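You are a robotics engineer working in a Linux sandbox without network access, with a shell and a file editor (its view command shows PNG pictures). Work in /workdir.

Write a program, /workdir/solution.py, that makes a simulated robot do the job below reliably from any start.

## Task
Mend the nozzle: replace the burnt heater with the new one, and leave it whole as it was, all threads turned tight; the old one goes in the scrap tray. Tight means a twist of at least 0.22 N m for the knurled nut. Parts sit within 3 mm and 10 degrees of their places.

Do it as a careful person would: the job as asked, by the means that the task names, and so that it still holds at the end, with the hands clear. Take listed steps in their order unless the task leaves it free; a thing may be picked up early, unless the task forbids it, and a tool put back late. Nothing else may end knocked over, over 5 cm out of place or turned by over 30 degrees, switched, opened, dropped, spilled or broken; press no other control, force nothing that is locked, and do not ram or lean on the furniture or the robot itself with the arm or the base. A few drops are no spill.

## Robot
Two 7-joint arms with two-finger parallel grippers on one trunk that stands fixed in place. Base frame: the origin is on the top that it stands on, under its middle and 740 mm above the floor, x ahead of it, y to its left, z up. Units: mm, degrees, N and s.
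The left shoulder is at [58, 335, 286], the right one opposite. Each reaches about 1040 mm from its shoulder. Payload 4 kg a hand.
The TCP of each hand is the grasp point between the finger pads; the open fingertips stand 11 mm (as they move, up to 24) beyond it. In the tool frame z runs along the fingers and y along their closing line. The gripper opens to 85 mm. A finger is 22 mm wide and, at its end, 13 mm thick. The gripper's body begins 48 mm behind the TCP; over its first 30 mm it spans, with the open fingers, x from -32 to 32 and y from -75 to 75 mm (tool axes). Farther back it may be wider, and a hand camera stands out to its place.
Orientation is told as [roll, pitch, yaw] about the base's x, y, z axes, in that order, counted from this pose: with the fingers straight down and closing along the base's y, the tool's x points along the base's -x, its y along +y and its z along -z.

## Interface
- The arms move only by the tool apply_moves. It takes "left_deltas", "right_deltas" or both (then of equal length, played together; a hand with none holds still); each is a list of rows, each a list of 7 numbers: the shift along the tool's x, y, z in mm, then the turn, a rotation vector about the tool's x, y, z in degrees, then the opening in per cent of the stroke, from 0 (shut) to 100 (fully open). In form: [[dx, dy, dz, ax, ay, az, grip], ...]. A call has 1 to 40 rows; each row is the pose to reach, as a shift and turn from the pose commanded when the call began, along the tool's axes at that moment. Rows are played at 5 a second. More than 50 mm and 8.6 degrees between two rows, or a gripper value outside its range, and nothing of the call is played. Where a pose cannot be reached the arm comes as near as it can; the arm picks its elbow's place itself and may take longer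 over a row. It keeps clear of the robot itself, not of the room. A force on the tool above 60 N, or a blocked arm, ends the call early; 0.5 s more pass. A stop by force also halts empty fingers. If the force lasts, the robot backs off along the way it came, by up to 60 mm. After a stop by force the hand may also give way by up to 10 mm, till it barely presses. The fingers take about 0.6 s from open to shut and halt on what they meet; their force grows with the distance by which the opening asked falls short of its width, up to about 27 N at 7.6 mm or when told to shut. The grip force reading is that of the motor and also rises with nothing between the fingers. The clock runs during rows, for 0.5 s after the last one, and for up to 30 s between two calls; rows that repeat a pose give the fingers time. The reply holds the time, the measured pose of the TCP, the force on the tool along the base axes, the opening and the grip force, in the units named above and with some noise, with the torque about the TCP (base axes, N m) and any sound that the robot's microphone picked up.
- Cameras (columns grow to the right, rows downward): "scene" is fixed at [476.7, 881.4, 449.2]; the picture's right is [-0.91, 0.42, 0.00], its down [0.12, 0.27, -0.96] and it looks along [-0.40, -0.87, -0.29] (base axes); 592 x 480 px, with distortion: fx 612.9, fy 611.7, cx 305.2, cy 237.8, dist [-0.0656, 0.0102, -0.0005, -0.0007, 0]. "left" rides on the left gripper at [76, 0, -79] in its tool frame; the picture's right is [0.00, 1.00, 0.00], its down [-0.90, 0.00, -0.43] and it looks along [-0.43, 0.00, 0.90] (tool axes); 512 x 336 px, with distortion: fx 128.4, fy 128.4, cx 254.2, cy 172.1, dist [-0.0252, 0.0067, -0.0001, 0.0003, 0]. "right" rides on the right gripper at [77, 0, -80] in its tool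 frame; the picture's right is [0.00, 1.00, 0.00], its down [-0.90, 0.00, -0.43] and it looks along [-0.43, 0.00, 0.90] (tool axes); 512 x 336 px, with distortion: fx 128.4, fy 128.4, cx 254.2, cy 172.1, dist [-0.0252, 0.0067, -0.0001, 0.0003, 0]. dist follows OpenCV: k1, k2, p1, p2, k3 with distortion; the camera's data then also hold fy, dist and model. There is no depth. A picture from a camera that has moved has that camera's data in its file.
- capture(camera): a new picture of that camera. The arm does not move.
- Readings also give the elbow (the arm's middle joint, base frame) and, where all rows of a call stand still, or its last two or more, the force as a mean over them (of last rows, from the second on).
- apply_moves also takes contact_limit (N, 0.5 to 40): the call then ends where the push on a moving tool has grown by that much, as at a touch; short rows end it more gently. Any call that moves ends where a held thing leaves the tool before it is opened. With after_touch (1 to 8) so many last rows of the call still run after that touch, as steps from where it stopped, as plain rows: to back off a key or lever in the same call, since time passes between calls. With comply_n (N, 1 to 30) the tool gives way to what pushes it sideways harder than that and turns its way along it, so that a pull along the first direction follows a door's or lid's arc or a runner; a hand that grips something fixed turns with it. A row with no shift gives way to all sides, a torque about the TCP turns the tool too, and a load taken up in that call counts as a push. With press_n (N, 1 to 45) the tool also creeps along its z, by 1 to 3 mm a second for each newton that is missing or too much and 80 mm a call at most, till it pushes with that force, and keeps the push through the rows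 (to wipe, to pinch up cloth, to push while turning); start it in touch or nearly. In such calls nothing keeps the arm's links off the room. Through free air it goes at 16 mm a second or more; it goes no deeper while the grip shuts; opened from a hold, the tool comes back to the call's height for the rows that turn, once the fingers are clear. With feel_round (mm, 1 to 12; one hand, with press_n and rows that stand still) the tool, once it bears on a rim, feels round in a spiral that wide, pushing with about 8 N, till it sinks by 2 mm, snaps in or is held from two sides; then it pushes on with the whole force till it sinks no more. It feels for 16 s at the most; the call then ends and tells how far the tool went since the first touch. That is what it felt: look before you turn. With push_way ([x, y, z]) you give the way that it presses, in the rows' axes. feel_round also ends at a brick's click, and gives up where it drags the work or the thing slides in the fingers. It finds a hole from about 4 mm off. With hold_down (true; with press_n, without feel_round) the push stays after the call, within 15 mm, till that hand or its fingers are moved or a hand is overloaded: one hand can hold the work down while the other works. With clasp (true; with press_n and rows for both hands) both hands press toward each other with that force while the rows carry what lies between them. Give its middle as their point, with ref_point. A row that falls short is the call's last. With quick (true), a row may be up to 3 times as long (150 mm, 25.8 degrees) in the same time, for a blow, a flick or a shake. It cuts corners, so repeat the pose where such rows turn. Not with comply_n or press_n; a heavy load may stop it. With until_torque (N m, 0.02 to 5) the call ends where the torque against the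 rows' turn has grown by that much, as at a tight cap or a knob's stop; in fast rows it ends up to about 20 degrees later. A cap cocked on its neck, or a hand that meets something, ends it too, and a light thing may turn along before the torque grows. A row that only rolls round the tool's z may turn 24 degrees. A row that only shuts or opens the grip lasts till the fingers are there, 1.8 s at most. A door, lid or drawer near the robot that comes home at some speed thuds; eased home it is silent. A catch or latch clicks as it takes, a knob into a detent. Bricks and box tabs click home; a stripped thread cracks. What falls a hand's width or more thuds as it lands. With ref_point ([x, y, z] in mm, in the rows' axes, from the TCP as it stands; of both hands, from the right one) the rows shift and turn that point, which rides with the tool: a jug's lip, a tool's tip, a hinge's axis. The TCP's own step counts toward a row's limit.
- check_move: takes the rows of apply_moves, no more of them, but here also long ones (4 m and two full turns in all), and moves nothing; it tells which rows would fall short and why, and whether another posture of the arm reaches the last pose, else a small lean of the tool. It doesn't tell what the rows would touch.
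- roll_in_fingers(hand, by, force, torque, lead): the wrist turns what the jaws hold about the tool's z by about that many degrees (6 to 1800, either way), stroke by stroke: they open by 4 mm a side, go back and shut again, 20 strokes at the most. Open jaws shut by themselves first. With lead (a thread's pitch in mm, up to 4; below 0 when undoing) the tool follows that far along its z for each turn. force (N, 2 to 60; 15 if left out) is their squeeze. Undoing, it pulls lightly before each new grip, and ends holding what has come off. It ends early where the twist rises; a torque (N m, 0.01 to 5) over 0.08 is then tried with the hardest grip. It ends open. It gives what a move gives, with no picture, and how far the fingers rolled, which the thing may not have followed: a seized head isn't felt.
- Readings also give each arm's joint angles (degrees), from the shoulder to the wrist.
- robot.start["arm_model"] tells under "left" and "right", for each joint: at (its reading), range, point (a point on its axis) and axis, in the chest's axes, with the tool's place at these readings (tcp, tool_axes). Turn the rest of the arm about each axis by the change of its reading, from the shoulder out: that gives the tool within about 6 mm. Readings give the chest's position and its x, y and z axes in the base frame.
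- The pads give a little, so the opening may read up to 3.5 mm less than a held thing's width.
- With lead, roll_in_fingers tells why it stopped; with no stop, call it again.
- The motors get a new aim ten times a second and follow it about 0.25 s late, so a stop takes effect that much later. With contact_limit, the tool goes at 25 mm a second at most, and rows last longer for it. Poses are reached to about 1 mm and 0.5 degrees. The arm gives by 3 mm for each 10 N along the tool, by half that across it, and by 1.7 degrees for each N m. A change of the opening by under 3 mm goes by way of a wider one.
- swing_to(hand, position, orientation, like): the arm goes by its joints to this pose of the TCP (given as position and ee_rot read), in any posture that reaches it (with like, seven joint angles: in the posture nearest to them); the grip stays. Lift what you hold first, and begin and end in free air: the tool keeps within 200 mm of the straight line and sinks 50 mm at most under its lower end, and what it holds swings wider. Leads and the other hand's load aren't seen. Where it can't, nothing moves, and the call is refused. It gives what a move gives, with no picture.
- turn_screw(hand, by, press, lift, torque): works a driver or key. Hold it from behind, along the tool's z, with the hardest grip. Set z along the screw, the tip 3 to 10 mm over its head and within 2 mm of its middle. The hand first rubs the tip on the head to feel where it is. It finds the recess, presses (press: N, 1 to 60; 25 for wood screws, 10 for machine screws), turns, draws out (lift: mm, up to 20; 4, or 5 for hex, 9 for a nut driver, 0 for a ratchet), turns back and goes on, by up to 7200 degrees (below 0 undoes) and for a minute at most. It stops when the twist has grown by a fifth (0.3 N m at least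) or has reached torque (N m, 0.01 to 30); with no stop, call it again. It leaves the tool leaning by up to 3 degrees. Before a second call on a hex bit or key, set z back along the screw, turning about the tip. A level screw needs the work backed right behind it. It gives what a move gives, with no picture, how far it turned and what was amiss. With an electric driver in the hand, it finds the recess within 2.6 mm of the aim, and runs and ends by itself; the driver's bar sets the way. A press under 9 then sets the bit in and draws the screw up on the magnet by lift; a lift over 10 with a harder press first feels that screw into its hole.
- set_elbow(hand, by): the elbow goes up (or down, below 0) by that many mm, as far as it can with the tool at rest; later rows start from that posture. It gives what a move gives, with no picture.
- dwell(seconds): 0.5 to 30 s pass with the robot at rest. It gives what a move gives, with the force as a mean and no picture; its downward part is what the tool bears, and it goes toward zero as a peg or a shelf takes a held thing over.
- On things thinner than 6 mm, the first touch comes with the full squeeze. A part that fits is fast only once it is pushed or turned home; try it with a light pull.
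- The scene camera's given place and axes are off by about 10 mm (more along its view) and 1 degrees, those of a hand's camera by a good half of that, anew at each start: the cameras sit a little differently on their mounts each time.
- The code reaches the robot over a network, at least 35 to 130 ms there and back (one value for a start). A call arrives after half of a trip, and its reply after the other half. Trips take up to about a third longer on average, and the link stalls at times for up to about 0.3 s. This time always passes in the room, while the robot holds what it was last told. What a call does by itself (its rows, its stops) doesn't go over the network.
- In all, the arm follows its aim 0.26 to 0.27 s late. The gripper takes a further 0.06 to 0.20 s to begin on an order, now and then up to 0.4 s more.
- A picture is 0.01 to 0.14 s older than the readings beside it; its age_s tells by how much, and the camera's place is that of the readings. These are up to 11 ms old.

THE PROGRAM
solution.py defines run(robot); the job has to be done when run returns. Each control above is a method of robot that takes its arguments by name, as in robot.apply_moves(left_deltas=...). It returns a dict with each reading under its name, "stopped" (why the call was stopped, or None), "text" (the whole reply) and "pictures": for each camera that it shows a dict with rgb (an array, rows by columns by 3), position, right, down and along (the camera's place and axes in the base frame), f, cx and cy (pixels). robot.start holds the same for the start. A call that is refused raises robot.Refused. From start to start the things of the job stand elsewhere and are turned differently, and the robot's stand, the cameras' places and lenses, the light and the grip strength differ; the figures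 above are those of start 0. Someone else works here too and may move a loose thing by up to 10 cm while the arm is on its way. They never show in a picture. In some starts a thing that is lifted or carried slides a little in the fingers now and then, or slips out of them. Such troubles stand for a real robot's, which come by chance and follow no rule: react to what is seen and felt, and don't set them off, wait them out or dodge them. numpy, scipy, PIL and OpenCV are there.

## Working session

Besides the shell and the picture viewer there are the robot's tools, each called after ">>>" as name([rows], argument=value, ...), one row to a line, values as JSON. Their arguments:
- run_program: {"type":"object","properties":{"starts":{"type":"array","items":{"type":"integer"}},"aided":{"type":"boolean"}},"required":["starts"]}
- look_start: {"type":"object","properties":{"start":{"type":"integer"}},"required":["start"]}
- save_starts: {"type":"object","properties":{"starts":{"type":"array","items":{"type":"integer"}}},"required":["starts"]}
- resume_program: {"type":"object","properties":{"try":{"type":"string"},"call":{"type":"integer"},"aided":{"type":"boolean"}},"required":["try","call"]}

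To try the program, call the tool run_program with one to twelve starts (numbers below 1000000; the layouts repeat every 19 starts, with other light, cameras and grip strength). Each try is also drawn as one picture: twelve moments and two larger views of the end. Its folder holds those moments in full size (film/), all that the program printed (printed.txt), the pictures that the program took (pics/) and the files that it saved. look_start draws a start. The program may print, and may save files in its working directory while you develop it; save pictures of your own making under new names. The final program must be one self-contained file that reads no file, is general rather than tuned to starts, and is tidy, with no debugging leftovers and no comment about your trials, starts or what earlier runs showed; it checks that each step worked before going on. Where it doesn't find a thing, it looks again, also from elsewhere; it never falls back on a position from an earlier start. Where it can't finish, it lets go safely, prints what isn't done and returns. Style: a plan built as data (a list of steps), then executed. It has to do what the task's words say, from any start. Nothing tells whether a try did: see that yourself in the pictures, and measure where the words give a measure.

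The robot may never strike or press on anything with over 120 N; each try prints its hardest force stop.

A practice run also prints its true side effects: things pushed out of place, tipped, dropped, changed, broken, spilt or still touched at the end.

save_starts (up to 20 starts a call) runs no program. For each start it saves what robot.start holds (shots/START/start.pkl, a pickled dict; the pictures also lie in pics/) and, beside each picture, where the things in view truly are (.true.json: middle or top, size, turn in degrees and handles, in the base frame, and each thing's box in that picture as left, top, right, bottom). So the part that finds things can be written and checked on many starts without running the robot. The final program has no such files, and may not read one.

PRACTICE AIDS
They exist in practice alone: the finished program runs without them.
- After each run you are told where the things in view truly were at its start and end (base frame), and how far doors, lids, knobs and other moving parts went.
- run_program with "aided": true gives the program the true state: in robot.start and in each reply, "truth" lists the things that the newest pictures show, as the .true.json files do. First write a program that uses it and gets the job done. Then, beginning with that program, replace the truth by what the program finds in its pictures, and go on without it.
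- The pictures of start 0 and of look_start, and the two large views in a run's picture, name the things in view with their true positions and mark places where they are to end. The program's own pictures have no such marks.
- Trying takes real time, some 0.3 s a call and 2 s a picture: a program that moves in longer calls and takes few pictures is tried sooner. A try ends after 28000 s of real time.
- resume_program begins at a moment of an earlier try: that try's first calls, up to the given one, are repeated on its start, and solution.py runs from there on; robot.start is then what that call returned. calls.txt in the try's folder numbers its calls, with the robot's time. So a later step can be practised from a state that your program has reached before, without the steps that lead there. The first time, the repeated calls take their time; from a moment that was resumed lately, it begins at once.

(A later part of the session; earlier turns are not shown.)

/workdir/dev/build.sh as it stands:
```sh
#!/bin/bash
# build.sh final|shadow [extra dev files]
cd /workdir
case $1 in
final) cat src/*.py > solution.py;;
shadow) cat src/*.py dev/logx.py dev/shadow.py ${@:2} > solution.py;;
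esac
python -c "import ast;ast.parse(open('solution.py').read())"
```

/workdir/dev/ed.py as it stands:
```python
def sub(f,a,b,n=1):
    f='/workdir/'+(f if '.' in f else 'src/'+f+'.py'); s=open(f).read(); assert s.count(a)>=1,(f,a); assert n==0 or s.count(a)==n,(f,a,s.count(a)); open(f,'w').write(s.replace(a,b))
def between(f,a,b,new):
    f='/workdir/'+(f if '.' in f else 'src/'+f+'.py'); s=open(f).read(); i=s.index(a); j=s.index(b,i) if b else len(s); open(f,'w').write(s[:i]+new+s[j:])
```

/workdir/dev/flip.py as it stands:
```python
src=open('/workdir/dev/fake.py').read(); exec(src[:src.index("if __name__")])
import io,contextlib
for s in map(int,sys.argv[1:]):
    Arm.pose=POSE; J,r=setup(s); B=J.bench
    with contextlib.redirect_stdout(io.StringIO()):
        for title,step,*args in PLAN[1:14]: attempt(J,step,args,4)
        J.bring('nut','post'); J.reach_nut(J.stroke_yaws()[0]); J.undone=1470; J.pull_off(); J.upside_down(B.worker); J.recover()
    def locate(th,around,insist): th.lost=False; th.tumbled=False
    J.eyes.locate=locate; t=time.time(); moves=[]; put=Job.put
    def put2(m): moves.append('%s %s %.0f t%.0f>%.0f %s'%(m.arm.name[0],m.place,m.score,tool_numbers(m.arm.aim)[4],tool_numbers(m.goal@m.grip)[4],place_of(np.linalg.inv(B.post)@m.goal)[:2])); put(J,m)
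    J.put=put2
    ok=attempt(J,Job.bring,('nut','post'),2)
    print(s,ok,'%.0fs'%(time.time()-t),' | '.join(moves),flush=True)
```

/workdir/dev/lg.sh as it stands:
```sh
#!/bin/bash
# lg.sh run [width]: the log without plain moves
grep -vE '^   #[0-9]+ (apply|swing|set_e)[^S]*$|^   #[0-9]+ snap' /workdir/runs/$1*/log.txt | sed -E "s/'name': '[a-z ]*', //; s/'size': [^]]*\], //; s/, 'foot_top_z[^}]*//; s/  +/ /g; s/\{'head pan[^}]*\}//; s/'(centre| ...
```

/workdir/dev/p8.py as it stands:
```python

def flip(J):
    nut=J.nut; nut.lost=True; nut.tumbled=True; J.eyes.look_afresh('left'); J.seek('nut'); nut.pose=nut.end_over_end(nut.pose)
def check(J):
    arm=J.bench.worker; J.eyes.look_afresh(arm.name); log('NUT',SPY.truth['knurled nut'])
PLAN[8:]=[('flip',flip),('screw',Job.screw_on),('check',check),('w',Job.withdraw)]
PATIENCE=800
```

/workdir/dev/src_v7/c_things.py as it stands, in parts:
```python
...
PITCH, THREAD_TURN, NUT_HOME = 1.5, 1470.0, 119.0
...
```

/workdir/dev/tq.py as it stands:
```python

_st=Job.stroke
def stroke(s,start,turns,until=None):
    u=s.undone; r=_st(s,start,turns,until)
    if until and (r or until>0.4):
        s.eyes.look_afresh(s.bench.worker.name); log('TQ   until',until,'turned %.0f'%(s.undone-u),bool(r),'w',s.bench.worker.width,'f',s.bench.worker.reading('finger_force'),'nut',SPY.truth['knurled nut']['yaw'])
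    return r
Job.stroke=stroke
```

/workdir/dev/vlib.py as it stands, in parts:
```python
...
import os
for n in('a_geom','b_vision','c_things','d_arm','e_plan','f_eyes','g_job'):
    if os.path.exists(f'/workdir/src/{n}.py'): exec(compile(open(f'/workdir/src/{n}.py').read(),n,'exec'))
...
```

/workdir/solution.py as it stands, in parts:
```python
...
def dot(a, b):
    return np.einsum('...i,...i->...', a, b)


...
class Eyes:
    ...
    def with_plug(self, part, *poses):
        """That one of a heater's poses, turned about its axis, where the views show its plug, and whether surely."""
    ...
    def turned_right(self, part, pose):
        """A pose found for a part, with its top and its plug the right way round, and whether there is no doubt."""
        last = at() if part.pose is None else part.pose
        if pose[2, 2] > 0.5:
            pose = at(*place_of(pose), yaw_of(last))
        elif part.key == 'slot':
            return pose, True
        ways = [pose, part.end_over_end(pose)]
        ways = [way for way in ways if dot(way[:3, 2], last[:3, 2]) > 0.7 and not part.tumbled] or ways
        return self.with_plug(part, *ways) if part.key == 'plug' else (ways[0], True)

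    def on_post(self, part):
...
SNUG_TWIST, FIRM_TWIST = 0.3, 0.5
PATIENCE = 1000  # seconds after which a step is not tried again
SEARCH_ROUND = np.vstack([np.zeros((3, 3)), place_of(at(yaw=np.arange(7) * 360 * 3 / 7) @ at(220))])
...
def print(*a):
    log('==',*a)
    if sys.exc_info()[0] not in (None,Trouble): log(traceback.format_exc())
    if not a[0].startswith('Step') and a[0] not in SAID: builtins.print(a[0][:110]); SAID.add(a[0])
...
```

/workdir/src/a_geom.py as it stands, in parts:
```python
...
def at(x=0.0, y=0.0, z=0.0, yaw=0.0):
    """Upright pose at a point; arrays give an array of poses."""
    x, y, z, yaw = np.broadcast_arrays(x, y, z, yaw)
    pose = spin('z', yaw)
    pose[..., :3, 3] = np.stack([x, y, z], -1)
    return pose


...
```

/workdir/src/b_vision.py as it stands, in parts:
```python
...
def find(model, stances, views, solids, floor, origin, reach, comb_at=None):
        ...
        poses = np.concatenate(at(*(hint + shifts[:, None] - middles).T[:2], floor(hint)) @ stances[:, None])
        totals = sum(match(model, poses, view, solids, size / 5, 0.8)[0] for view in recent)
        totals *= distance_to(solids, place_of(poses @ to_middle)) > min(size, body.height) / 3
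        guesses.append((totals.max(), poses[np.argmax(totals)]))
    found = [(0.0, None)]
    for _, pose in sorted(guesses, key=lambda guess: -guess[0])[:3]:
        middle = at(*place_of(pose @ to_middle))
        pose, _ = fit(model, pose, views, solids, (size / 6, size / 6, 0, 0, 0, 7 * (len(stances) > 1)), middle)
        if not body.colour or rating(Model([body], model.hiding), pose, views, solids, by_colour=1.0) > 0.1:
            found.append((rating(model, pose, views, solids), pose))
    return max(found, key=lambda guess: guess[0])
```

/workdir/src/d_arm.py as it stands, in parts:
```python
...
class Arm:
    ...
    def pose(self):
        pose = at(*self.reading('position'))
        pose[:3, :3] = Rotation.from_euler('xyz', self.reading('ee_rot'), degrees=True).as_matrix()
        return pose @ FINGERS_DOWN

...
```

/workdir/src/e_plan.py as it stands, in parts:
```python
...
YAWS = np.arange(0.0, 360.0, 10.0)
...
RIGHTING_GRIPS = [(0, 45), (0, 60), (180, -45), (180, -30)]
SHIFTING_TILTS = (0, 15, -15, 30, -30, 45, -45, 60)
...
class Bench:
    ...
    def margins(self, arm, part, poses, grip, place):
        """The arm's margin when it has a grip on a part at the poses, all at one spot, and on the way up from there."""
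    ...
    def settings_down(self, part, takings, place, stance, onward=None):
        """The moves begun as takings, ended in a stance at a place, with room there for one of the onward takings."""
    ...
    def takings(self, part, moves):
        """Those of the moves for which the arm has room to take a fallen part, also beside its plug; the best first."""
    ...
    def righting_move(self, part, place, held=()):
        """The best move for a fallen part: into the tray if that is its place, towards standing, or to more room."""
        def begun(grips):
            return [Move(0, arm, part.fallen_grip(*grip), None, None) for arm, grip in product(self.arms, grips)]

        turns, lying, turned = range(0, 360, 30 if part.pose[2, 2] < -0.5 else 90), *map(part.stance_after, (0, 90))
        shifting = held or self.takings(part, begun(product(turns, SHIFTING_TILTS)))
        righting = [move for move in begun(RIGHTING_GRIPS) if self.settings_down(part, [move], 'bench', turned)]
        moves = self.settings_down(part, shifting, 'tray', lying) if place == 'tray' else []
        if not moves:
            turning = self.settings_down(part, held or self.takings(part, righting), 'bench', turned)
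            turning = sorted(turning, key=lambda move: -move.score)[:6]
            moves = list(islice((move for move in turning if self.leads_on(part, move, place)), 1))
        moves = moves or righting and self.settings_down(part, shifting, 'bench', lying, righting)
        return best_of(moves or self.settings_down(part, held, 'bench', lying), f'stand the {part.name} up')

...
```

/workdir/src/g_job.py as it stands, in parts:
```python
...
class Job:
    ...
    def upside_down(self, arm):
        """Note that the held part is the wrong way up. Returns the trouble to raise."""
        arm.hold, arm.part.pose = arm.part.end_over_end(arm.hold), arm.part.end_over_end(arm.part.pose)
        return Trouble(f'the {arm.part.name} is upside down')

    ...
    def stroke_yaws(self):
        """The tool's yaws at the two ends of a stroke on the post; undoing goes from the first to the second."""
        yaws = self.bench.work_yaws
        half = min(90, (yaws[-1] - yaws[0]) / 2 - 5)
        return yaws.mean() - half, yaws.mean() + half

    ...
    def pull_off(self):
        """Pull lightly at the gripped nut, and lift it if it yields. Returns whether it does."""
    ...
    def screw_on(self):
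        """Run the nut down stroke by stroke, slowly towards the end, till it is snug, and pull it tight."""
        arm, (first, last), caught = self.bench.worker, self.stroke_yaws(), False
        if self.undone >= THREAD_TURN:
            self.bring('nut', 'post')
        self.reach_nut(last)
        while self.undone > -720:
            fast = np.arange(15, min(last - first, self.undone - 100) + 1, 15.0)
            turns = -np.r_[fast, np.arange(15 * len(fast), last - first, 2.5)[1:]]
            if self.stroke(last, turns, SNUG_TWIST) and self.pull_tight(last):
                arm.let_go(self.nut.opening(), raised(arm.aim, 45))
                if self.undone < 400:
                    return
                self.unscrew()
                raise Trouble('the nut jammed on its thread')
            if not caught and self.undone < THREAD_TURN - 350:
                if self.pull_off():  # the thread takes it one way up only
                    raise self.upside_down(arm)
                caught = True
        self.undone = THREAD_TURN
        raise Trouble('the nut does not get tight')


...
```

```bash
cd /workdir && cp -r src dev/src_v8 && cat > dev/t.py <<'EOF'
exec(open('/workdir/dev/ed.py').read())
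sub('b_vision',"by_colour=1.0) > 0.1:","by_colour=1.0) > 0.06:")
sub('g_job',"arm, (first, last), caught = self.bench.worker, self.stroke_yaws(), False","arm, (first, last) = self.bench.worker, self.stroke_yaws()")
sub('g_job',"""            if not caught and self.undone < THREAD_TURN - 350:
                if self.pull_off():  # the thread takes it one way up only
                    raise self.upside_down(arm)
                caught = True
""","""            if 300 < THREAD_TURN - self.undone < 800 and self.pull_off():  # the thread takes it one way up only
                raise self.upside_down(arm)
""")
sub('e_plan',"""        shifting = held or self.takings(part, begun(product(turns, SHIFTING_TILTS)))
        righting = [move for move in begun(RIGHTING_GRIPS) if self.settings_down(part, [move], 'bench', turned)]
""","""        righting = [move for move in begun(RIGHTING_GRIPS) if self.settings_down(part, [move], 'bench', turned)]
        if righting and part.pose[2, 2] < -0.5 and not (held or part.key == 'plug'):  # it can be tipped to any side
            poses = part.pose @ at(yaw=YAWS)
            room = np.max([self.margins(arm, part, poses, grip, 'bench') for _, arm, grip, *_ in righting], 0)
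            part.pose = poses[np.argmax(room)]
        shifting = held or self.takings(part, begun(product(turns, SHIFTING_TILTS)))
""")
EOF
python dev/t.py && bash dev/build.sh final && cat dev/vlib.py | head -30; nproc
```

```text
import sys,time; sys.path.insert(0,'/workdir/dev')
from data import *
from mont import mont
from PIL import Image,ImageDraw
import os
for n in('a_geom','b_vision','c_things','d_arm','e_plan','f_eyes','g_job'):
    if os.path.exists(f'/workdir/src/{n}.py'): exec(compile(open(f'/workdir/src/{n}.py').read(),n,'exec'))
np.set_printoptions(suppress=True,precision=2,linewidth=200)
def tool_of(rd,n):
    P=at(*rd[n+'_position']); P[:3,:3]=Rotation.from_euler('xyz',rd[n+'_ee_rot'],degrees=True).as_matrix(); return P@FINGERS_DOWN
def fingers(tool,w):
    tip=fingertip(w); out=[block(tool,(-32,-70,-80),(32,70,-48))]
    for s in(0,180): out+=[block(tool@spin('z',s),(-13,w/2-1,tip-45),(13,w/2+15,tip+2)),block(tool@spin('z',s),(-21,w/2+3,-60),(21,w/2+35,tip-36))]
    return out
def mkview(r,mount=np.eye(4)):
    n,p=pic(r); rd=r['readings']; bl=[]
    if n!='scene': bl=fingers(tool_of(rd,n),rd[n+'_grip_width'])
    v=View(n,p,mount,bl); v.r=r; return v
def draw(M,pose,view,solids=[],half=45,sc=4,text=''):
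    model=M.prisms; frame=view.frame; solids=solids+placed(M.hiding,pose)+MAST
    T=np.linalg.inv(frame)@pose; u,v,_=view.pixels(carry(T@model[-1].pose,[(0,0,model[-1].height/2)])); 
    u2,v2,_=view.pixels(carry(T@model[0].pose,[(0,0,model[0].height/2)])); x0,y0=int((u[0]+u2[0])/2-half),int((v[0]+v2[0])/2-half)
    im=Image.fromarray(view.picture['rgb']).crop((x0,y0,x0+2*half,y0+2*half)).resize((2*half*sc,)*2,Image.BICUBIC); d=ImageDraw.Draw(im)
    for pr in model:
        Tc=T@pr.pose; e=place_of(np.linalg.inv(Tc))[None]; P,o,k=edges(pr,e); ok=k[0]>0
        if solids: ok&=in_sight(place_of(frame),carry(pose@pr.pose,P[0]),solids+view.blockers)
        u,v,_=view.pixels(carry(Tc,P[0]))
        for a,b,kk in zip(u[ok],v[ok],k[0][ok]):
            a,b=(a+.5-x0)*sc,(b+.5-y0)*sc; d.ellipse([a-1.2,b-1.2,a+1.2,b+1.2],fill=(0,255,0) if kk==1 else (0,255,255))
    d.text((2,2),text,fill=(255,0,255)); return im
2
```

```bash
cd /workdir && export OMP_NUM_THREADS=1 && sed -i 's/def locate(th,around,insist): th.lost=False; th.tumbled=False/def locate(th,around,insist): th.pose=Eyes.turned_right(J.eyes,th,at(*(th.middle(th.pose)*(1,1,0))))[0] if abs(th.pose[2,2])>.5 else th.pose; th.lost=False; th.tumbled=False/' dev/flip.py && (timeout 500 python dev/flip.py 0 2 6 8 11 > /tmp/f1.txt 2>&1 & timeout 500 python dev/flip.py 1 5 12 16 18 > /tmp/f2.txt 2>&1; wait); cat /tmp/f1.txt /tmp/f2.txt
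```

```text
0 True 23s r bench 27 t-0>-0 [ 72. 108.] | r bench 11 t-30>60 [  7. 119.] | r bench 7 t-30>-30 [ 65. 107.] | r bench 11 t60>-30 [ 60. 144.] | r post 14 t-0>-0 [0. 0.]
2 True 36s l bench 26 t-0>-0 [144. -84.] | l bench 6 t45>-45 [  30. -122.] | l bench 9 t30>30 [  42. -118.] | l bench 9 t-45>45 [-12. 156.] | l bench 4 t15>15 [   0. -120.] | l post 24 t-0>-0 [0. 0.]
6 True 24s r bench 24 t-0>-0 [  36. -120.] | r bench 11 t-30>60 [ 19. 120.] | r bench 7 t-15>-15 [  30. -117.] | r bench 9 t-45>45 [ 36. 144.] | r post 8 t-0>-0 [0. 0.]
8 True 35s r bench 29 t-0>-0 [-96.  84.] | r bench 12 t-30>60 [-113.    4.] | r bench 13 t-0>-0 [-104.  -41.] | r bench 14 t60>-30 [-108.    0.] | r post 24 t-0>-0 [0. 0.]
Trouble: there is no clear way on for the nut.
Trouble: there is no clear way on for the nut.
11 False 31s l bench 16 t-0>-0 [-36. 120.]
1 True 23s l bench 14 t-0>-0 [-36. 156.] | l bench 6 t45>-45 [  29. -120.] | l bench 6 t-15>-15 [   5. -116.] | l bench 9 t-45>45 [ -0. 156.] | l post 9 t-0>-0 [0. 0.]
5 True 33s l bench 29 t-0>-0 [-96.  84.] | l bench 13 t-30>60 [ -7. 119.] | l bench 9 t-0>-0 [-31. 172.] | l bench 14 t60>-30 [-108.    0.] | l post 25 t-0>-0 [0. 0.]
12 True 18s r bench 26 t-0>-0 [ 84. -96.] | r bench 3 t-30>60 [ 43. 108.] | r bench 2 t-15>-15 [ 77. -95.] | r bench 8 t-45>45 [96. 36.] | r post 19 t-0>-0 [0. 0.]
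16 True 27s r bench 29 t-0>-0 [96. 84.] | r bench 11 t-30>60 [103.  85.] | r bench 13 t-0>-0 [89. 83.] | r bench 13 t60>-30 [96. 84.] | r post 25 t-0>-0 [0. 0.]
18 True 40s l bench 29 t-0>-0 [-36. 120.] | l bench 12 t-30>60 [ 43. 120.] | l bench 9 t-45>45 [ -60. -144.] | l bench 2 t30>30 [  0. 120.] | l post 25 t-0>-0 [0. 0.]
```

```bash
cd /workdir && bash dev/build.sh shadow dev/res.py dev/tq.py dev/p8.py
```

```text
(no output)
```

>>> resume_program(try="047_start233", call=79, aided=true)

```text
start 233: the program ran to its end; ended at 1303 s after 379 calls; force stops 0; side effects: none; picture: runs/051_start233/film.png
truly, at the start (base frame, mm): heater middle [317.0, -137.0, 25.0], turned 57.0 degrees; heat guard middle [170.0, -150.0, 80.0], turned -90.0 degrees; clamp ring middle [170.0, -150.0, 115.0], turned -90.0 degrees; knurled nut middle [170.0, -150.0, 126.0], turned -90.0 degrees; burnt heater middle [158.0, -150.0, 75.0], turned -90.0 degrees; scrap tray top [150.0, 130.0, 4.0], turned -93.0 degrees; leaflet middle [519.0, -203.0, 133.0], turned -83.0 degrees
truly, at the end (base frame, mm): heater middle [318.0, -137.0, 25.0], turned 57.0 degrees; heat guard middle [170.0, -150.0, 80.0], turned -90.0 degrees; clamp ring middle [170.0, -150.0, 115.0], turned -92.0 degrees; knurled nut middle [239.0, -40.0, 8.0], turned 115.0 degrees; burnt heater middle [158.0, -150.0, 75.0], turned -90.0 degrees; scrap tray top [150.0, 130.0, 4.0], turned -93.0 degrees
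Trouble: the fingers missed the nut.
Trouble: the nut is upside down.
Trouble: the nut did not come up: stopped in row 8 (left hand): the held thing left the tool; the commanded po
Trouble: the nut did not come up: stopped in row 7 (left hand): the held thing left the tool; the commanded po
Not done: screw; check; w.
```

```bash
cd /workdir && bash dev/lg.sh 051 200 | head -150
```

```text
== Step 1: look round the bench.
== Step 2: find the nozzle.
== Step 3: look at it from above.
== Step 4: find the leaflet.
== Step 5: measure the nozzle.
== Step 6: find the scrap tray.
== Step 7: find the new heater.
== Step 8: unscrew the nut and set it aside.
== Step 9: flip.
locate nut lost hand glimpse=[119. -9.4 6.9] [0.68, 0.61, 0.67, 0.61, 0.67, 0.61]
locate nut at [119.9 -10.2 0. ] err [-0.1 0.8 -0.5] yaw 34.1 tilt 0.0/0 bench glimpse=[119.9 -10.2 6.9] [0.56, 0.65, 0.56, 0.65, 0.19, 0.37]
== Step 10: screw.
next_move left bench score 9 put [ 207.5 -316.9 33.4 40. -0. ]
next_move left bench score 13 put [ 183. -267.2 25.9 10. 60. ]
confirm True nut FALLEN mid=[120.5 -10.6 8.1] axis=[0, 0, -1] truth={[120, -11, 8], -144, 0} moved [ 0.6 -0.3 0. ] [0.63]
 #89 apply l t275/52 p[127.1 -13.8 23.7] r[-0.2 -29.9 153.5] T0.04 w50.8 q[67 48 5 104 -25 56 -17] STOP 15: touch 
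== Trouble: the fingers missed the nut.
locate nut lost bench glimpse=[119.8 -9.7 8.1] [0.58, 0.64, 0.58, 0.64, 0.41, 0.43]
locate nut FALLEN mid=[120.1 -9.9 8.1] axis=[0, 0, -1] truth={[120, -11, 8], -144, 0} bench glimpse=[120.1 -9.9 8.1] [0.54, 0.67, 0.54, 0.67, 0.21, 0.38]
next_move left bench score 9 put [ 207.5 -316.9 33.4 40. -0. ]
next_move left bench score 8 put [ 183. -267.2 25.9 10. 60. ]
confirm True nut FALLEN mid=[120.8 -10.3 8.1] axis=[0, 0, -1] truth={[120, -11, 8], -144, 0} moved [ 0.7 -0.4 0. ] [0.58]
check_hold nut FALLEN mid=[ 169.9 -267.8 83.3] axis=[-0.98, -0.18, -0.01] truth={[170, -268, 83], 100, 90} change [-0. 0. 0. -0. 0. -0.] [0.54, 0.54]
 #109 apply l t336/141 p[187.2 -267.9 28.1] r[-0.3 59.9 9.4] T0.00 w36.9 q[41 88 -50 42 -3 82 113] STOP 20: touch 
lower nut above 0.9
locate nut lost bench glimpse=[ 171.2 -275.3 18.5] [0.54, 0.57, 0.54, 0.57, 0.54, 0.57]
locate nut FALLEN mid=[ 171.2 -275.3 18.5] axis=[-0.98, -0.19, -0] truth={[170, -275, 19], 100, 90} bench glimpse=[ 171.2 -275.3 18.5] [0.49, 0.51, 0.5, 0.52, 0.18, 0.29]
next_move left bench score 9 put [ 207.5 -316.9 33.4 40. -0. ]
confirm True nut FALLEN mid=[ 171.2 -275.8 18.5] axis=[-0.98, -0.22, -0] truth={[170, -275, 19], 100, 90} moved [-0.1 -0.3 0. ] [0.43]
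check_hold nut FALLEN mid=[ 206.8 -316.5 88.3] axis=[0.77, 0.64, 0] truth={[207, -316, 88], -50, 90} change [ 0. 0. 0. -0. 0. 0.] [0.47, 0.5]
 #127 apply l t386/220 p[207.0 -316.6 32.8] r[0.1 -0.1 40] T-0.01 w35.5 q[74 64 -8 50 8 66 59] STOP 20: touch 
lower nut above -0.1
locate nut lost bench glimpse=[ 207.3 -316.1 18.5] [0.41, 0.48, 0.41, 0.47, 0.2, 0.29]
locate nut FALLEN mid=[ 208.1 -315.9 18.5] axis=[0.77, 0.64, 0] truth={[207, -316, 18], -50, 90} bench glimpse=[ 208.1 -315.9 18.5] [0.47, 0.51, 0.47, 0.51, 0.17, 0.3]
next_move left post score 25 put [ 170.6 -149.3 149.8 100. -0. ]
next_move left bench score 14 put [ 248.1 -36.4 21. -140. -30. ]
confirm True nut FALLEN mid=[ 208. -316.8 18.5] axis=[0.75, 0.67, 0] truth={[207, -316, 18], -50, 90} moved [-0. -1.1 0. ] [0.48]
check_hold nut FALLEN mid=[242.5 -41.2 76.5] axis=[-0.05, -0.05, 1] truth={[243, -41, 77], 175, 176} change [ 0. 0. -1.7 0. 3.7 0. ] [0.5, 0.62]
 #147 apply l t447/310 p[250.1 -33.7 25.4] r[0.0 -33.7 -140.3] T-0.02 w35.7 q[69 55 47 115 -76 74 -13] STOP 19: touch 
lower nut above 2.6
locate nut lost bench glimpse=[243.4 -39.2 6.9] [0.56, 0.65, 0.56, 0.65, 0.32, 0.43]
locate nut FALLEN mid=[243.2 -39.2 6.9] axis=[0, 0, 1] truth={[243, -40, 8], 175, 180} bench glimpse=[243.2 -39.2 6.9] [0.5, 0.65, 0.5, 0.65, 0.22, 0.36]
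next_move left post score 25 put [ 170.6 -149.3 149.8 100. -0. ]
confirm True nut FALLEN mid=[243.7 -39.4 6.9] axis=[0, 0, 1] truth={[243, -40, 8], 175, 180} moved [ 0.5 -0.2 0. ] [0.62]
check_hold nut FALLEN mid=[ 171.2 -148.1 170.7] axis=[0, 0, 1] truth={[171, -148, 172], 175, 180} change [-0. -0. 0. -0. 0. -0.] [0.45, 0.49]
 #165 apply l t486/365 p[170.2 -147.6 159.6] r[0.1 0.0 99.9] T-0.07 w35.8 q[100 36 37 92 -24 61 24] STOP 9: touch 
lower nut above 9.7
 #166 apply l t491/374 p[169.6 -149.1 143.6] r[0.0 -0.3 99.9] T0.01 w35.8 q[99 37 36 92 -24 59 24] STOP 3: it sank and bears again or is held from two sides {'the left tool went since the first touch'
 #167 apply l t492/377 p[169.6 -149.0 143.6] r[0.0 -0.3 99.9] T-0.04 w35.8 q[99 37 35 92 -24 59 24] STOP 4: touch 
lower nut above -6.3
stroke undone 1290 False
stroke undone 1110 False
 #176 apply l t516/416 p[169.6 -149.6 150.3] r[-0.2 0.1 10] T-0.01 w35.7 q[48 44 -50 90 36 64 64] STOP 4: touch 
stroke undone 930 False
== Trouble: the nut is upside down.
move_from_hand left bench score 28 put [ 229.6 -294. 24.1 30. -0. ]
check_hold nut FALLEN mid=[ 231.8 -293.7 71.9] axis=[-0.01, -0.01, -1] truth={[231, -294, 71], 15, 180} change [ 0.1 -0. 5.6 -0.1 -0.6 0. ] [0.33, 0.51]
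 #185 apply l t545/470 p[230.1 -294.7 31.1] r[-0.4 -0.3 30] T0.03 w35.8 q[64 64 -28 56 28 65 60] STOP 20: touch 
lower nut above 1.4
locate nut lost bench glimpse=[ 231.4 -293.9 8.1] [0.44, 0.61, 0.44, 0.61, 0.13, 0.38]
locate nut FALLEN mid=[ 231.4 -293.9 8.1] axis=[-0, 0, -1] truth={[231, -294, 8], 15, 179} bench glimpse=[ 231.4 -293.9 8.1] [0.46, 0.63, 0.46, 0.63, 0.09, 0.3]
next_move left bench score 7 put [ 207.5 -316.9 33.4 40. -0. ]
next_move left bench score 11 put [ 183. -267.2 25.9 10. 60. ]
confirm True nut FALLEN mid=[ 231.9 -293.6 8.1] axis=[-0, 0, -1] truth={[231, -294, 8], 15, 179} moved [0.5 0.4 0. ] [0.64]
 #198 apply l t588/534 p[237.5 -289.4 90.2] r[0.2 -30.0 -144] T0.01 w0.2 q[56 55 -8 68 -28 56 -82] STOP 8: the held thing left the tool 
== Trouble: the nut did not come up: stopped in row 8 (left hand): the held thing left the tool; the commanded pose is now the measured one.
locate nut lost hand glimpse=[ 242.6 -300.6 6.9] [0.55, 0.64, 0.54, 0.63, 0.28, 0.38]
locate nut FALLEN mid=[ 242.6 -300.5 6.9] axis=[0, 0, 1] truth={[242, -301, 8], 22, 180} bench glimpse=[ 242.6 -300.5 6.9] [0.57, 0.67, 0.57, 0.67, 0.2, 0.36]
next_move left post score 25 put [ 170.6 -149.3 149.8 60. -0. ]
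confirm True nut FALLEN mid=[ 242.4 -300.5 6.9] axis=[0, 0, 1] truth={[242, -301, 8], 22, 180} moved [-0.2 0. 0. ] [0.59]
check_hold nut FALLEN mid=[ 170.4 -148.2 170.7] axis=[-0, -0, 1] truth={[170, -149, 171], 15, 180} change [ 0. 0. 0. 0. 0. -0.] [0.48, 0.49]
 #217 apply l t628/590 p[170.7 -148.1 143.3] r[0.0 -0.2 60] T-0.02 w35.6 q[61 37 -26 91 18 57 28] STOP 17: touch 
lower nut above -6.1
stroke undone 1290 False
stroke undone 1110 False
== Trouble: the nut is upside down.
move_from_hand left bench score 28 put [ 230.1 -293.5 24.1 20. -0. ]
check_hold nut FALLEN mid=[ 229.4 -293.9 74.8] axis=[-0.02, -0.01, -1] truth={[230, -294, 73], 27, 180} change [-0.1 0. 3.6 -0.3 -1.6 -0. ] [0.38, 0.52]
 #233 apply l t676/664 p[230.5 -293.9 29.7] r[0.0 -1.7 19.9] T0.01 w37.0 q[61 67 -39 55 40 69 64] STOP 19: touch 
lower nut above 2.0
locate nut lost bench glimpse=[ 276.6 -124.2 18.5] [0.1, 0.37, 0, 0]
locate nut lost bench glimpse=[ 231.6 -285.8 18.5] [0.19, 0.35, 0.17, 0.24, 0.26, 0.42]
locate nut FALLEN mid=[ 231.7 -293.4 8.1] axis=[-0, 0, -1] truth={[231, -293, 8], 27, 180} bench glimpse=[ 231.7 -293.4 8.1] [0.46, 0.56, 0.46, 0.56, 0.12, 0.37]
next_move left bench score 10 put [ 207.5 -316.9 33.4 40. -0. ]
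next_move left bench score 13 put [ 183. -267.2 25.9 10. 60. ]
confirm True nut FALLEN mid=[ 232.3 -293.1 8.1] axis=[-0, 0, -1] truth={[231, -293, 8], 27, 180} moved [0.6 0.4 0. ] [0.64]
check_hold nut FALLEN mid=[ 170.8 -269.1 83.1] axis=[-0.98, -0.17, -0] truth={[171, -269, 79], 111, 93} change [ 0. 0. 0. -0. 0. -0.] [0.54, 0.52]
 #260 apply l t773/796 p[188.9 -266.7 30.6] r[-0.5 59.8 9.7] T0.02 w35.6 q[52 80 -9 44 -43 89 129] STOP 18: touch 
lower nut above 3.7
locate nut lost bench glimpse=[ 173.2 -269.7 18.5] [0.51, 0.54, 0.51, 0.54, 0.21, 0.31]
locate nut FALLEN mid=[ 173.2 -269.6 18.5] axis=[-0.99, -0.16, -0] truth={[172, -270, 18], 100, 90} bench glimpse=[ 173.2 -269.6 18.5] [0.44, 0.48, 0.45, 0.48, 0.14, 0.3]
next_move left bench score 8 put [ 207.5 -316.9 33.4 40. -0. ]
confirm True nut FALLEN mid=[ 172.8 -269.1 18.5] axis=[-0.99, -0.16, -0] truth={[172, -270, 18], 100, 90} moved [-0.4 0.5 0. ] [0.41]
 #273 apply l t807/845 p[172.5 -269.6 91.5] r[0.1 -0.3 -170.7] T0.02 w0.0 q[102 60 53 67 -46 74 -61] STOP 7: the held thing left the tool 
== Trouble: the nut did not come up: stopped in row 7 (left hand): the held thing left the tool; the commanded pose is now the measured one.
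locate nut lost hand glimpse=[ 175.6 -287.8 18.5] [0.39, 0.43, 0.39, 0.43, 0.21, 0.31]
locate nut FALLEN mid=[ 175.9 -287.2 18.5] axis=[0.98, 0.19, 0] truth={[175, -287, 19], -81, 90} bench glimpse=[ 175.9 -287.2 18.5] [0.44, 0.44, 0.43, 0.44, 0.19, 0.32]
next_move left post score 25 put [ 170.6 -149.3 149.8 100. -0. ]
next_move left bench score 18 put [ 248.1 -36.4 21. -140. -30. ]
confirm True nut FALLEN mid=[ 174.6 -288.1 18.5] axis=[0.98, 0.19, 0] truth={[175, -287, 19], -81, 90} moved [-1.4 -0.9 0. ] [0.54]
check_hold nut FALLEN mid=[241.2 -40.1 76.9] axis=[0, -0, 1] truth={[240, -41, 77], 92, 180} change [ 0. 0. -0. 0. -0. 0.] [0.61, 0.62]
 #292 apply l t856/914 p[247.4 -37.5 25.5] r[0.2 -30.1 -139.9] T0.02 w36.8 q[66 49 37 116 -72 62 -19] STOP 17: touch 
lower nut above 4.5
locate nut lost bench glimpse=[242.9 -42.4 6.9] [0.49, 0.62, 0.49, 0.62, 0.24, 0.38]
locate nut FALLEN mid=[242.8 -42.4 6.9] axis=[0, 0, 1] truth={[242, -43, 8], 91, 180} bench glimpse=[242.8 -42.4 6.9] [0.44, 0.63, 0.44, 0.63, 0.18, 0.35]
next_move left post score 25 put [ 170.6 -149.3 149.8 100. -0. ]
confirm True nut FALLEN mid=[243. -42.3 6.9] axis=[0, 0, 1] truth={[242, -43, 8], 91, 180} moved [0.2 0.1 0. ] [0.61]
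check_hold nut FALLEN mid=[ 169.4 -149.9 170.9] axis=[0, -0, 1] truth={[169, -150, 172], 87, 180} change [-0. 0. 0. -0. 0. -0.] [0.47, 0.48]
 #310 apply l t894/965 p[170.3 -149.0 143] r[0.3 0.0 100.2] T-0.01 w36.0 q[93 35 25 92 -18 57 18] STOP 16: touch 
lower nut above -6.2
stroke undone 1290 False
stroke undone 1109 False
 #319 apply l t917/1000 p[169.3 -149.9 152.9] r[0.1 0.0 9.9] T-0.04 w35.9 q[52 40 -41 89 29 62 69] STOP 4: touch 
stroke undone 929 False
== Trouble: the nut is upside down.
move_from_hand left bench score 28 put [ 230.1 -293.7 24.1 30. -0. ]
check_hold nut FALLEN mid=[ 229.8 -292. 73.6] axis=[-0.01, -0, -1] truth={[229, -292, 72], -76, 180} change [ 0. -0. 3.5 -0.1 -0.7 0. ] [0.38, 0.5]
 #328 apply l t943/1046 p[230.7 -294.0 29.2] r[0.2 -0.6 29.8] T0.01 w35.4 q[62 66 -34 55 34 67 58] STOP 19: touch 
lower nut above 1.7
locate nut lost bench glimpse=[ 231.1 -292.4 8.1] [0.46, 0.62, 0.46, 0.62, 0.13, 0.36]
locate nut FALLEN mid=[ 231.3 -292.4 8.1] axis=[-0, 0, -1] truth={[231, -293, 8], -75, 180} bench glimpse=[ 231.3 -292.4 8.1] [0.48, 0.64, 0.48, 0.64, 0]
next_move left bench score 8 put [ 207.5 -316.9 33.4 40. -0. ]
next_move left bench score 11 put [ 183. -267.2 25.9 10. 60. ]
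confirm True nut FALLEN mid=[ 231.3 -292.4 8.1] axis=[-0, 0, -1] truth={[231, -293, 8], -75, 180} moved [-0. -0.1 0. ] [0.64]
 #341 apply l t981/1100 p[236.2 -286.9 81.6] r[0.2 -30.0 -139.4] T0.04 w0.0 q[52 55 -16 72 -22 50 -88] STOP 8: the held thing left the tool 
== Trouble: the nut did not come up: stopped in row 8 (left hand): the held thing left the tool; the commanded pose is now the measured one.
locate nut lost hand glimpse=[ 229.1 -290.2 6.9] [0.57, 0.64, 0.57, 0.64, 0.3, 0.4]
locate nut FALLEN mid=[ 229.3 -290. 6.9] axis=[0, 0, 1] truth={[229, -290, 8], -76, 180} bench glimpse=[ 229.3 -290. 6.9] [0.53, 0.65, 0.54, 0.65, 0.21, 0.33]
next_move left post score 25 put [ 170.6 -149.3 149.8 130. -0. ]
confirm True nut FALLEN mid=[ 229.6 -289.9 6.9] axis=[0, 0, 1] truth={[229, -290, 8], -76, 180} moved [0.3 0.1 0. ] [0.57]
check_hold nut FALLEN mid=[ 170.8 -149.6 171.6] axis=[0, -0, 1] truth={[171, -149, 172], -75, 180} change [0. 0. 0. 0. 0. 0.] [0.51, 0.52]
 #360 apply l t1019/1151 p[170.9 -150.1 144.8] r[0.0 -0.1 130] T0.03 w36.7 q[66 36 -18 90 12 56 -37] STOP 17: touch 
lower nut above -5.9
stroke undone 1290 False
stroke undone 1110 False
== Trouble: the nut is upside down.
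move_from_hand left bench score 28 put [ 230. -293.8 24.1 30. -0. ]
check_hold nut FALLEN mid=[ 232. -292.6 74.5] axis=[-0.02, -0.01, -1] truth={[232, -293, 73], -54, 180} change [-0.4 0.1 3.2 -0.2 -1.1 -0. ] [0.38, 0.52]
 #375 apply l t1058/1209 p[230.6 -294.4 28.7] r[0.0 -0.9 30] T0.02 w36.7 q[62 67 -37 55 37 68 56] STOP 20: touch 
lower nut above 1.4
locate nut lost bench glimpse=[ 276.7 -124.2 18.5] [0.11, 0.37, 0, 0]
locate nut lost bench glimpse=[ 231.9 -287. 18.5] [0.12, 0.33, 0.17, 0.24, 0.22, 0.4]
locate nut FALLEN mid=[ 231.9 -293.9 8.1] axis=[-0, 0, -1] truth={[231, -294, 8], -54, 180} bench glimpse=[ 231.9 -293.9 8.1] [0.44, 0.56, 0.44, 0.56, 0.02]
next_move left bench score 10 put [ 207.5 -316.9 33.4 40. -0. ]
next_move left bench score 13 put [ 183. -267.2 25.9 10. 60. ]
confirm True nut FALLEN mid=[ 232.5 -293.6 8.1] axis=[-0, 0, -1] truth={[231, -294, 8], -54, 180} moved [0.6 0.3 0. ] [0.64]
check_hold nut FALLEN mid=[ 169.8 -268.1 83.2] axis=[-0.99, -0.17, 0] truth={[170, -269, 82], 100, 90} change [-0. 0. 0. -0. 0. 0.] [0.54, 0.56]
 #402 apply l t1152/1334 p[188.8 -266.1 27.6] r[0.1 60.2 10] T0.03 w36.9 q[51 81 -10 43 -42 89 128] STOP 20: touch 
lower nut above 1.4
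locate nut lost bench glimpse=[ 173.2 -275.2 18.5] [0.49, 0.53, 0.5, 0.54, 0.49, 0.53]
```

View /workdir/runs/051_start233/film.png

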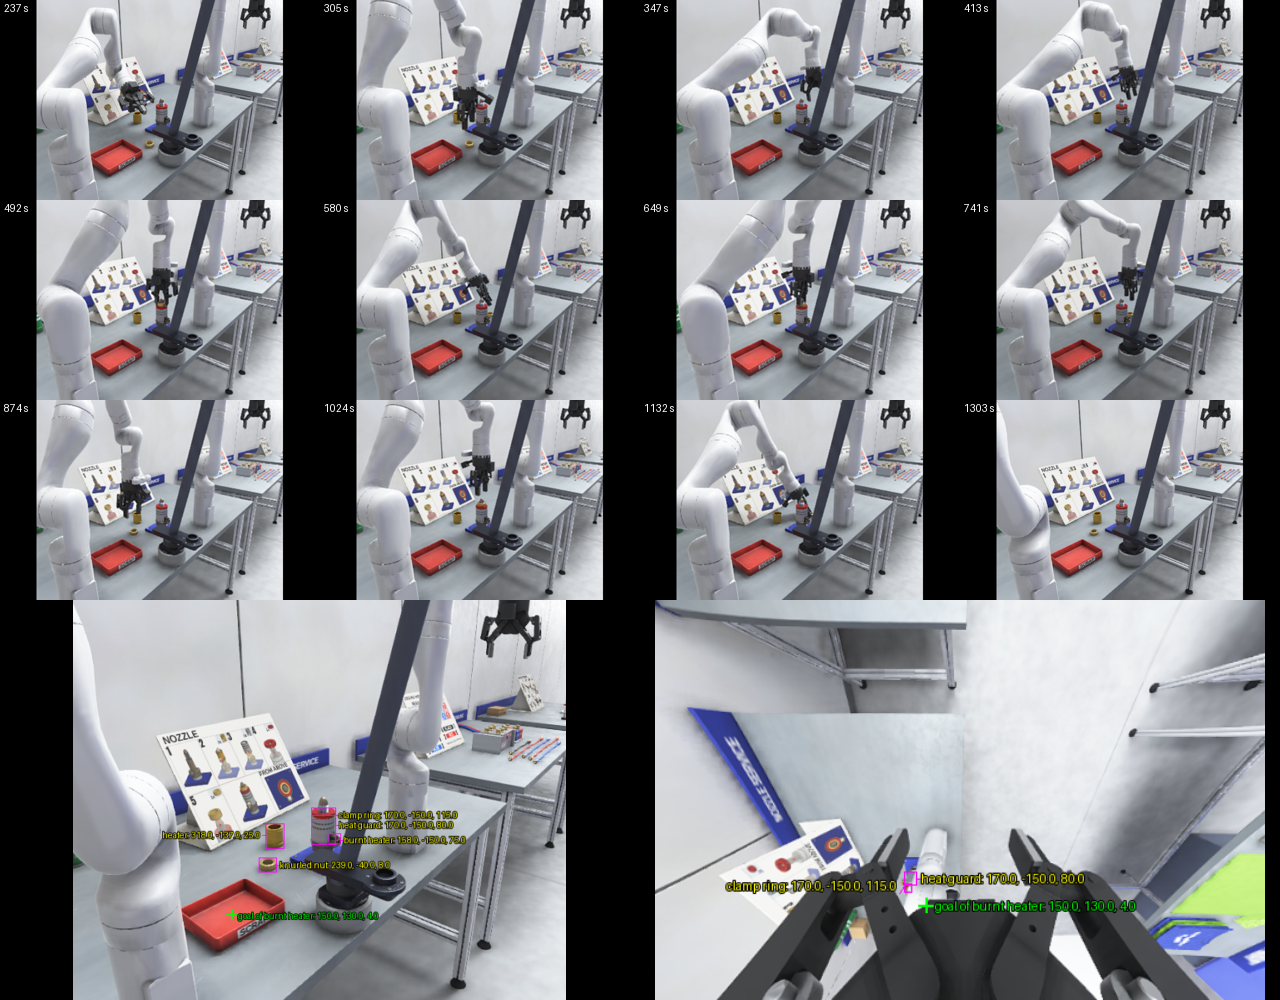

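```bash
cd /workdir && export OMP_NUM_THREADS=1 && cat > dev/t.py <<'EOF'
exec(open('/workdir/dev/ed.py').read())
sub('f_eyes',"""        ways = [way for way in ways if dot(way[:3, 2], last[:3, 2]) > 0.7 and not part.tumbled] or ways
        return self.with_plug(part, *ways) if part.key == 'plug' else (ways[0], True)
""","""        as_before = [way for way in ways if dot(way[:3, 2], last[:3, 2]) > 0.7] or ways
        if part.key == 'plug':
            return self.with_plug(part, *(ways if part.tumbled else as_before))
        return as_before[0], True
""")
sub('g_job',"PATIENCE = 1000","PATIENCE = 1500")
EOF
python dev/t.py && bash dev/build.sh final && awk 'length>125' solution.py; grep -nE "open\(|pickle|truth|log\(|TODO|debug|trial|start [0-9]" solution.py; python -m pyflakes solution.py 2>&1 | head; (timeout 400 python dev/fake.py 0 2 11 > /tmp/f1.txt 2>&1 & timeout 400 python dev/flip.py 1 8 > /tmp/f2.txt 2>&1; wait); tail -30 /tmp/f1.txt /tmp/f2.txt
```

```text
242:        self.maps['dark'] = -2 * np.log(self.rgb.mean(-1) + 0.05)
373:    weights = np.log((count // 4 + 1) / np.arange(1, count // 4 + 1))
python3.13: No module named pyflakes
tail: option used in invalid context -- 3
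```

```bash
cd /workdir && cut -c1-220 /tmp/f1.txt; cut -c1-220 /tmp/f2.txt; cat > dev/t.py <<'EOF'
import ast,re,collections
s=open('/workdir/solution.py').read(); t=ast.parse(s)
names=[n.name for n in ast.walk(t) if isinstance(n,(ast.FunctionDef,ast.ClassDef))]
for n in t.body:
    if isinstance(n,ast.Assign):
        names+=[x.id for tg in n.targets for x in ast.walk(tg) if isinstance(x,ast.Name)]
    if isinstance(n,(ast.Import,ast.ImportFrom)): names+=[a.asname or a.name for a in n.names]
print('unused',[n for n in set(names) if len(re.findall(r'\b'+n+r'\b',s))<2])
attrs=collections.Counter(n.attr for n in ast.walk(t) if isinstance(n,ast.Attribute) and isinstance(n.ctx,ast.Load))
print('write-only',{n.attr for n in ast.walk(t) if isinstance(n,ast.Attribute) and isinstance(n.ctx,ast.Store) and not attrs[n.attr]})
print(len(s.splitlines()))
EOF
python dev/t.py; cp solution.py dev/final_v2.py; md5sum solution.py
```

```text
  look right [165. 100. 319. 180. -15.]
  look right [  80.  100.  200. -110.   -0.]
  look right [ 80. 100. 200.  40.  -0.]
  look right [ 97.  86. 197. 140. -15.]
  look right [ 61. 111. 197. -30. -15.]
   nut bench right 27 [ 80. 100. 189. -10.  -0.] [-28. 196.  25. -40.  -0.]
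   ring bench right 16 [  80.  100.  186. -110.   -0.] [ 140.  196.   22. -110.   -0.]
   guard bench right 12 [ 80. 100. 223. 160.  -0.] [128. -20.  59. 160.  -0.]
   burnt heater tray right 13 [  85.  105.  221. -130.  -30.] [ 105. -175.   61. -130.  -30.]
   new heater post right 23 [ 187.  263.  129. -170.   -0.] [ 80. 100. 109.  22.  -0.]
   guard post right 19 [ 128.  -20.  129. -170.   -0.] [  80.  100.  109. -170.   -0.]
   ring post right 25 [ 140.  196.   92. -110.   -0.] [  80.  100.  132. -110.   -0.]
   nut post right 24 [-28. 196.  95. 170.  -0.] [ 80. 100. 150. 170.  -0.]
0 right [130. 390.] [ 80. 100.] rows 1993.0 4s nu(-108,96|27) ri(60,96|16) gu(48,-120|12)
  look left [ 105. -195.  319.  -40.  -15.]
  look left [ 191. -258.  197.  160.  -15.]
  look left [ 191. -258.  197.  -20.   15.]
  look left [ 191. -213.  189. -120.  -30.]
  look left [ 149. -213.  189.  -60.  -30.]
   nut bench left 30 [ 170. -250.  189. -125.   -0.] [ 170. -130.   25. -125.   -0.]
   ring bench left 24 [ 170. -250.  186.  180.   -0.] [  86. -142.   22.  170.   -0.]
   guard bench left 21 [ 170. -250.  223.  180.   -0.] [230. -94.  59. 150.  -0.]
   burnt heater tray left 25 [ 170. -250.  223.  180.   -0.] [150.  30.  63. 180.  -0.]
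   new heater bench right -25 [  62. -502.  127.   50.  -30.] [  -3. -185.   57.  -40.  -30.]
   new heater post left 21 [   2. -190.  129.  160.   -0.] [ 170. -250.  109. -118.   -0.]
   guard post left 24 [230. -94. 129. 150.  -0.] [ 170. -250.  109. -180.   -0.]
   ring post left 24 [  86. -142.   92.  170.   -0.] [ 170. -250.  132.  180.   -0.]
   nut post left 24 [ 170. -130.   95. -130.   -0.] [ 170. -250.  150.  180.   -0.]
2 left [160. 240.] [ 170. -250.] rows 2748.5 16s nu(0,-120|30) ri(84,-108|24) gu(-60,-156|21) ne(168,-60|-25)
  look left [ 205. -100.  319.  180.  -15.]
  look left [ 120. -100.  200.   80.   -0.]
  look left [ 120. -100.  200. -130.   -0.]
  look left [ 98. -96. 197. -10. -15.]
  look left [ 157. -121.  189.  150.  -30.]
   nut bench left 28 [ 120. -100.  189. -170.   -0.] [ 192. -244.   25.  150.   -0.]
   ring bench left 20 [ 120. -100.  186.   40.   -0.] [  12. -148.   22.   40.   -0.]
   guard bench left 25 [ 120. -100.  223.  140.   -0.] [ 192. -328.   59.  140.   -0.]
   burnt heater tray left 13 [ 125. -105.  221.  130.  -30.] [105. 175.  61. 130. -30.]
   new heater post left 3 [  97. -226.  129. -150.   -0.] [ 120. -100.  109.   74.   -0.]
   guard post left 25 [ 192. -328.  129.  140.   -0.] [ 120. -100.  109.  140.   -0.]
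   ring post left 24 [  12. -148.   92.   40.   -0.] [ 120. -100.  132.   40.   -0.]
   nut post left 25 [ 192. -244.   95.  -20.   -0.] [ 120. -100.  150.  -20.   -0.]
11 left [330. 590.] [ 120. -100.] rows 2002.0 5s nu(-72,144|28) ri(108,48|20) gu(-72,228|25)
1 True 31s l bench 14 t-0>-0 [-36. 156.] | l bench 6 t45>-45 [  29. -120.] | l bench 6 t-15>-15 [   5. -116.] | l bench 9 t-45>45 [ -0. 156.] | l post 9 t-0>-0 [0. 0.]
8 True 44s r bench 29 t-0>-0 [-96.  84.] | r bench 12 t-30>60 [-113.    4.] | r bench 13 t-0>-0 [-104.  -41.] | r bench 14 t60>-30 [-108.    0.] | r post 24 t-0>-0 [0. 0.]
unused []
write-only set()
1700
dec1cfe606aec25625b467982f894c2c  solution.py
```

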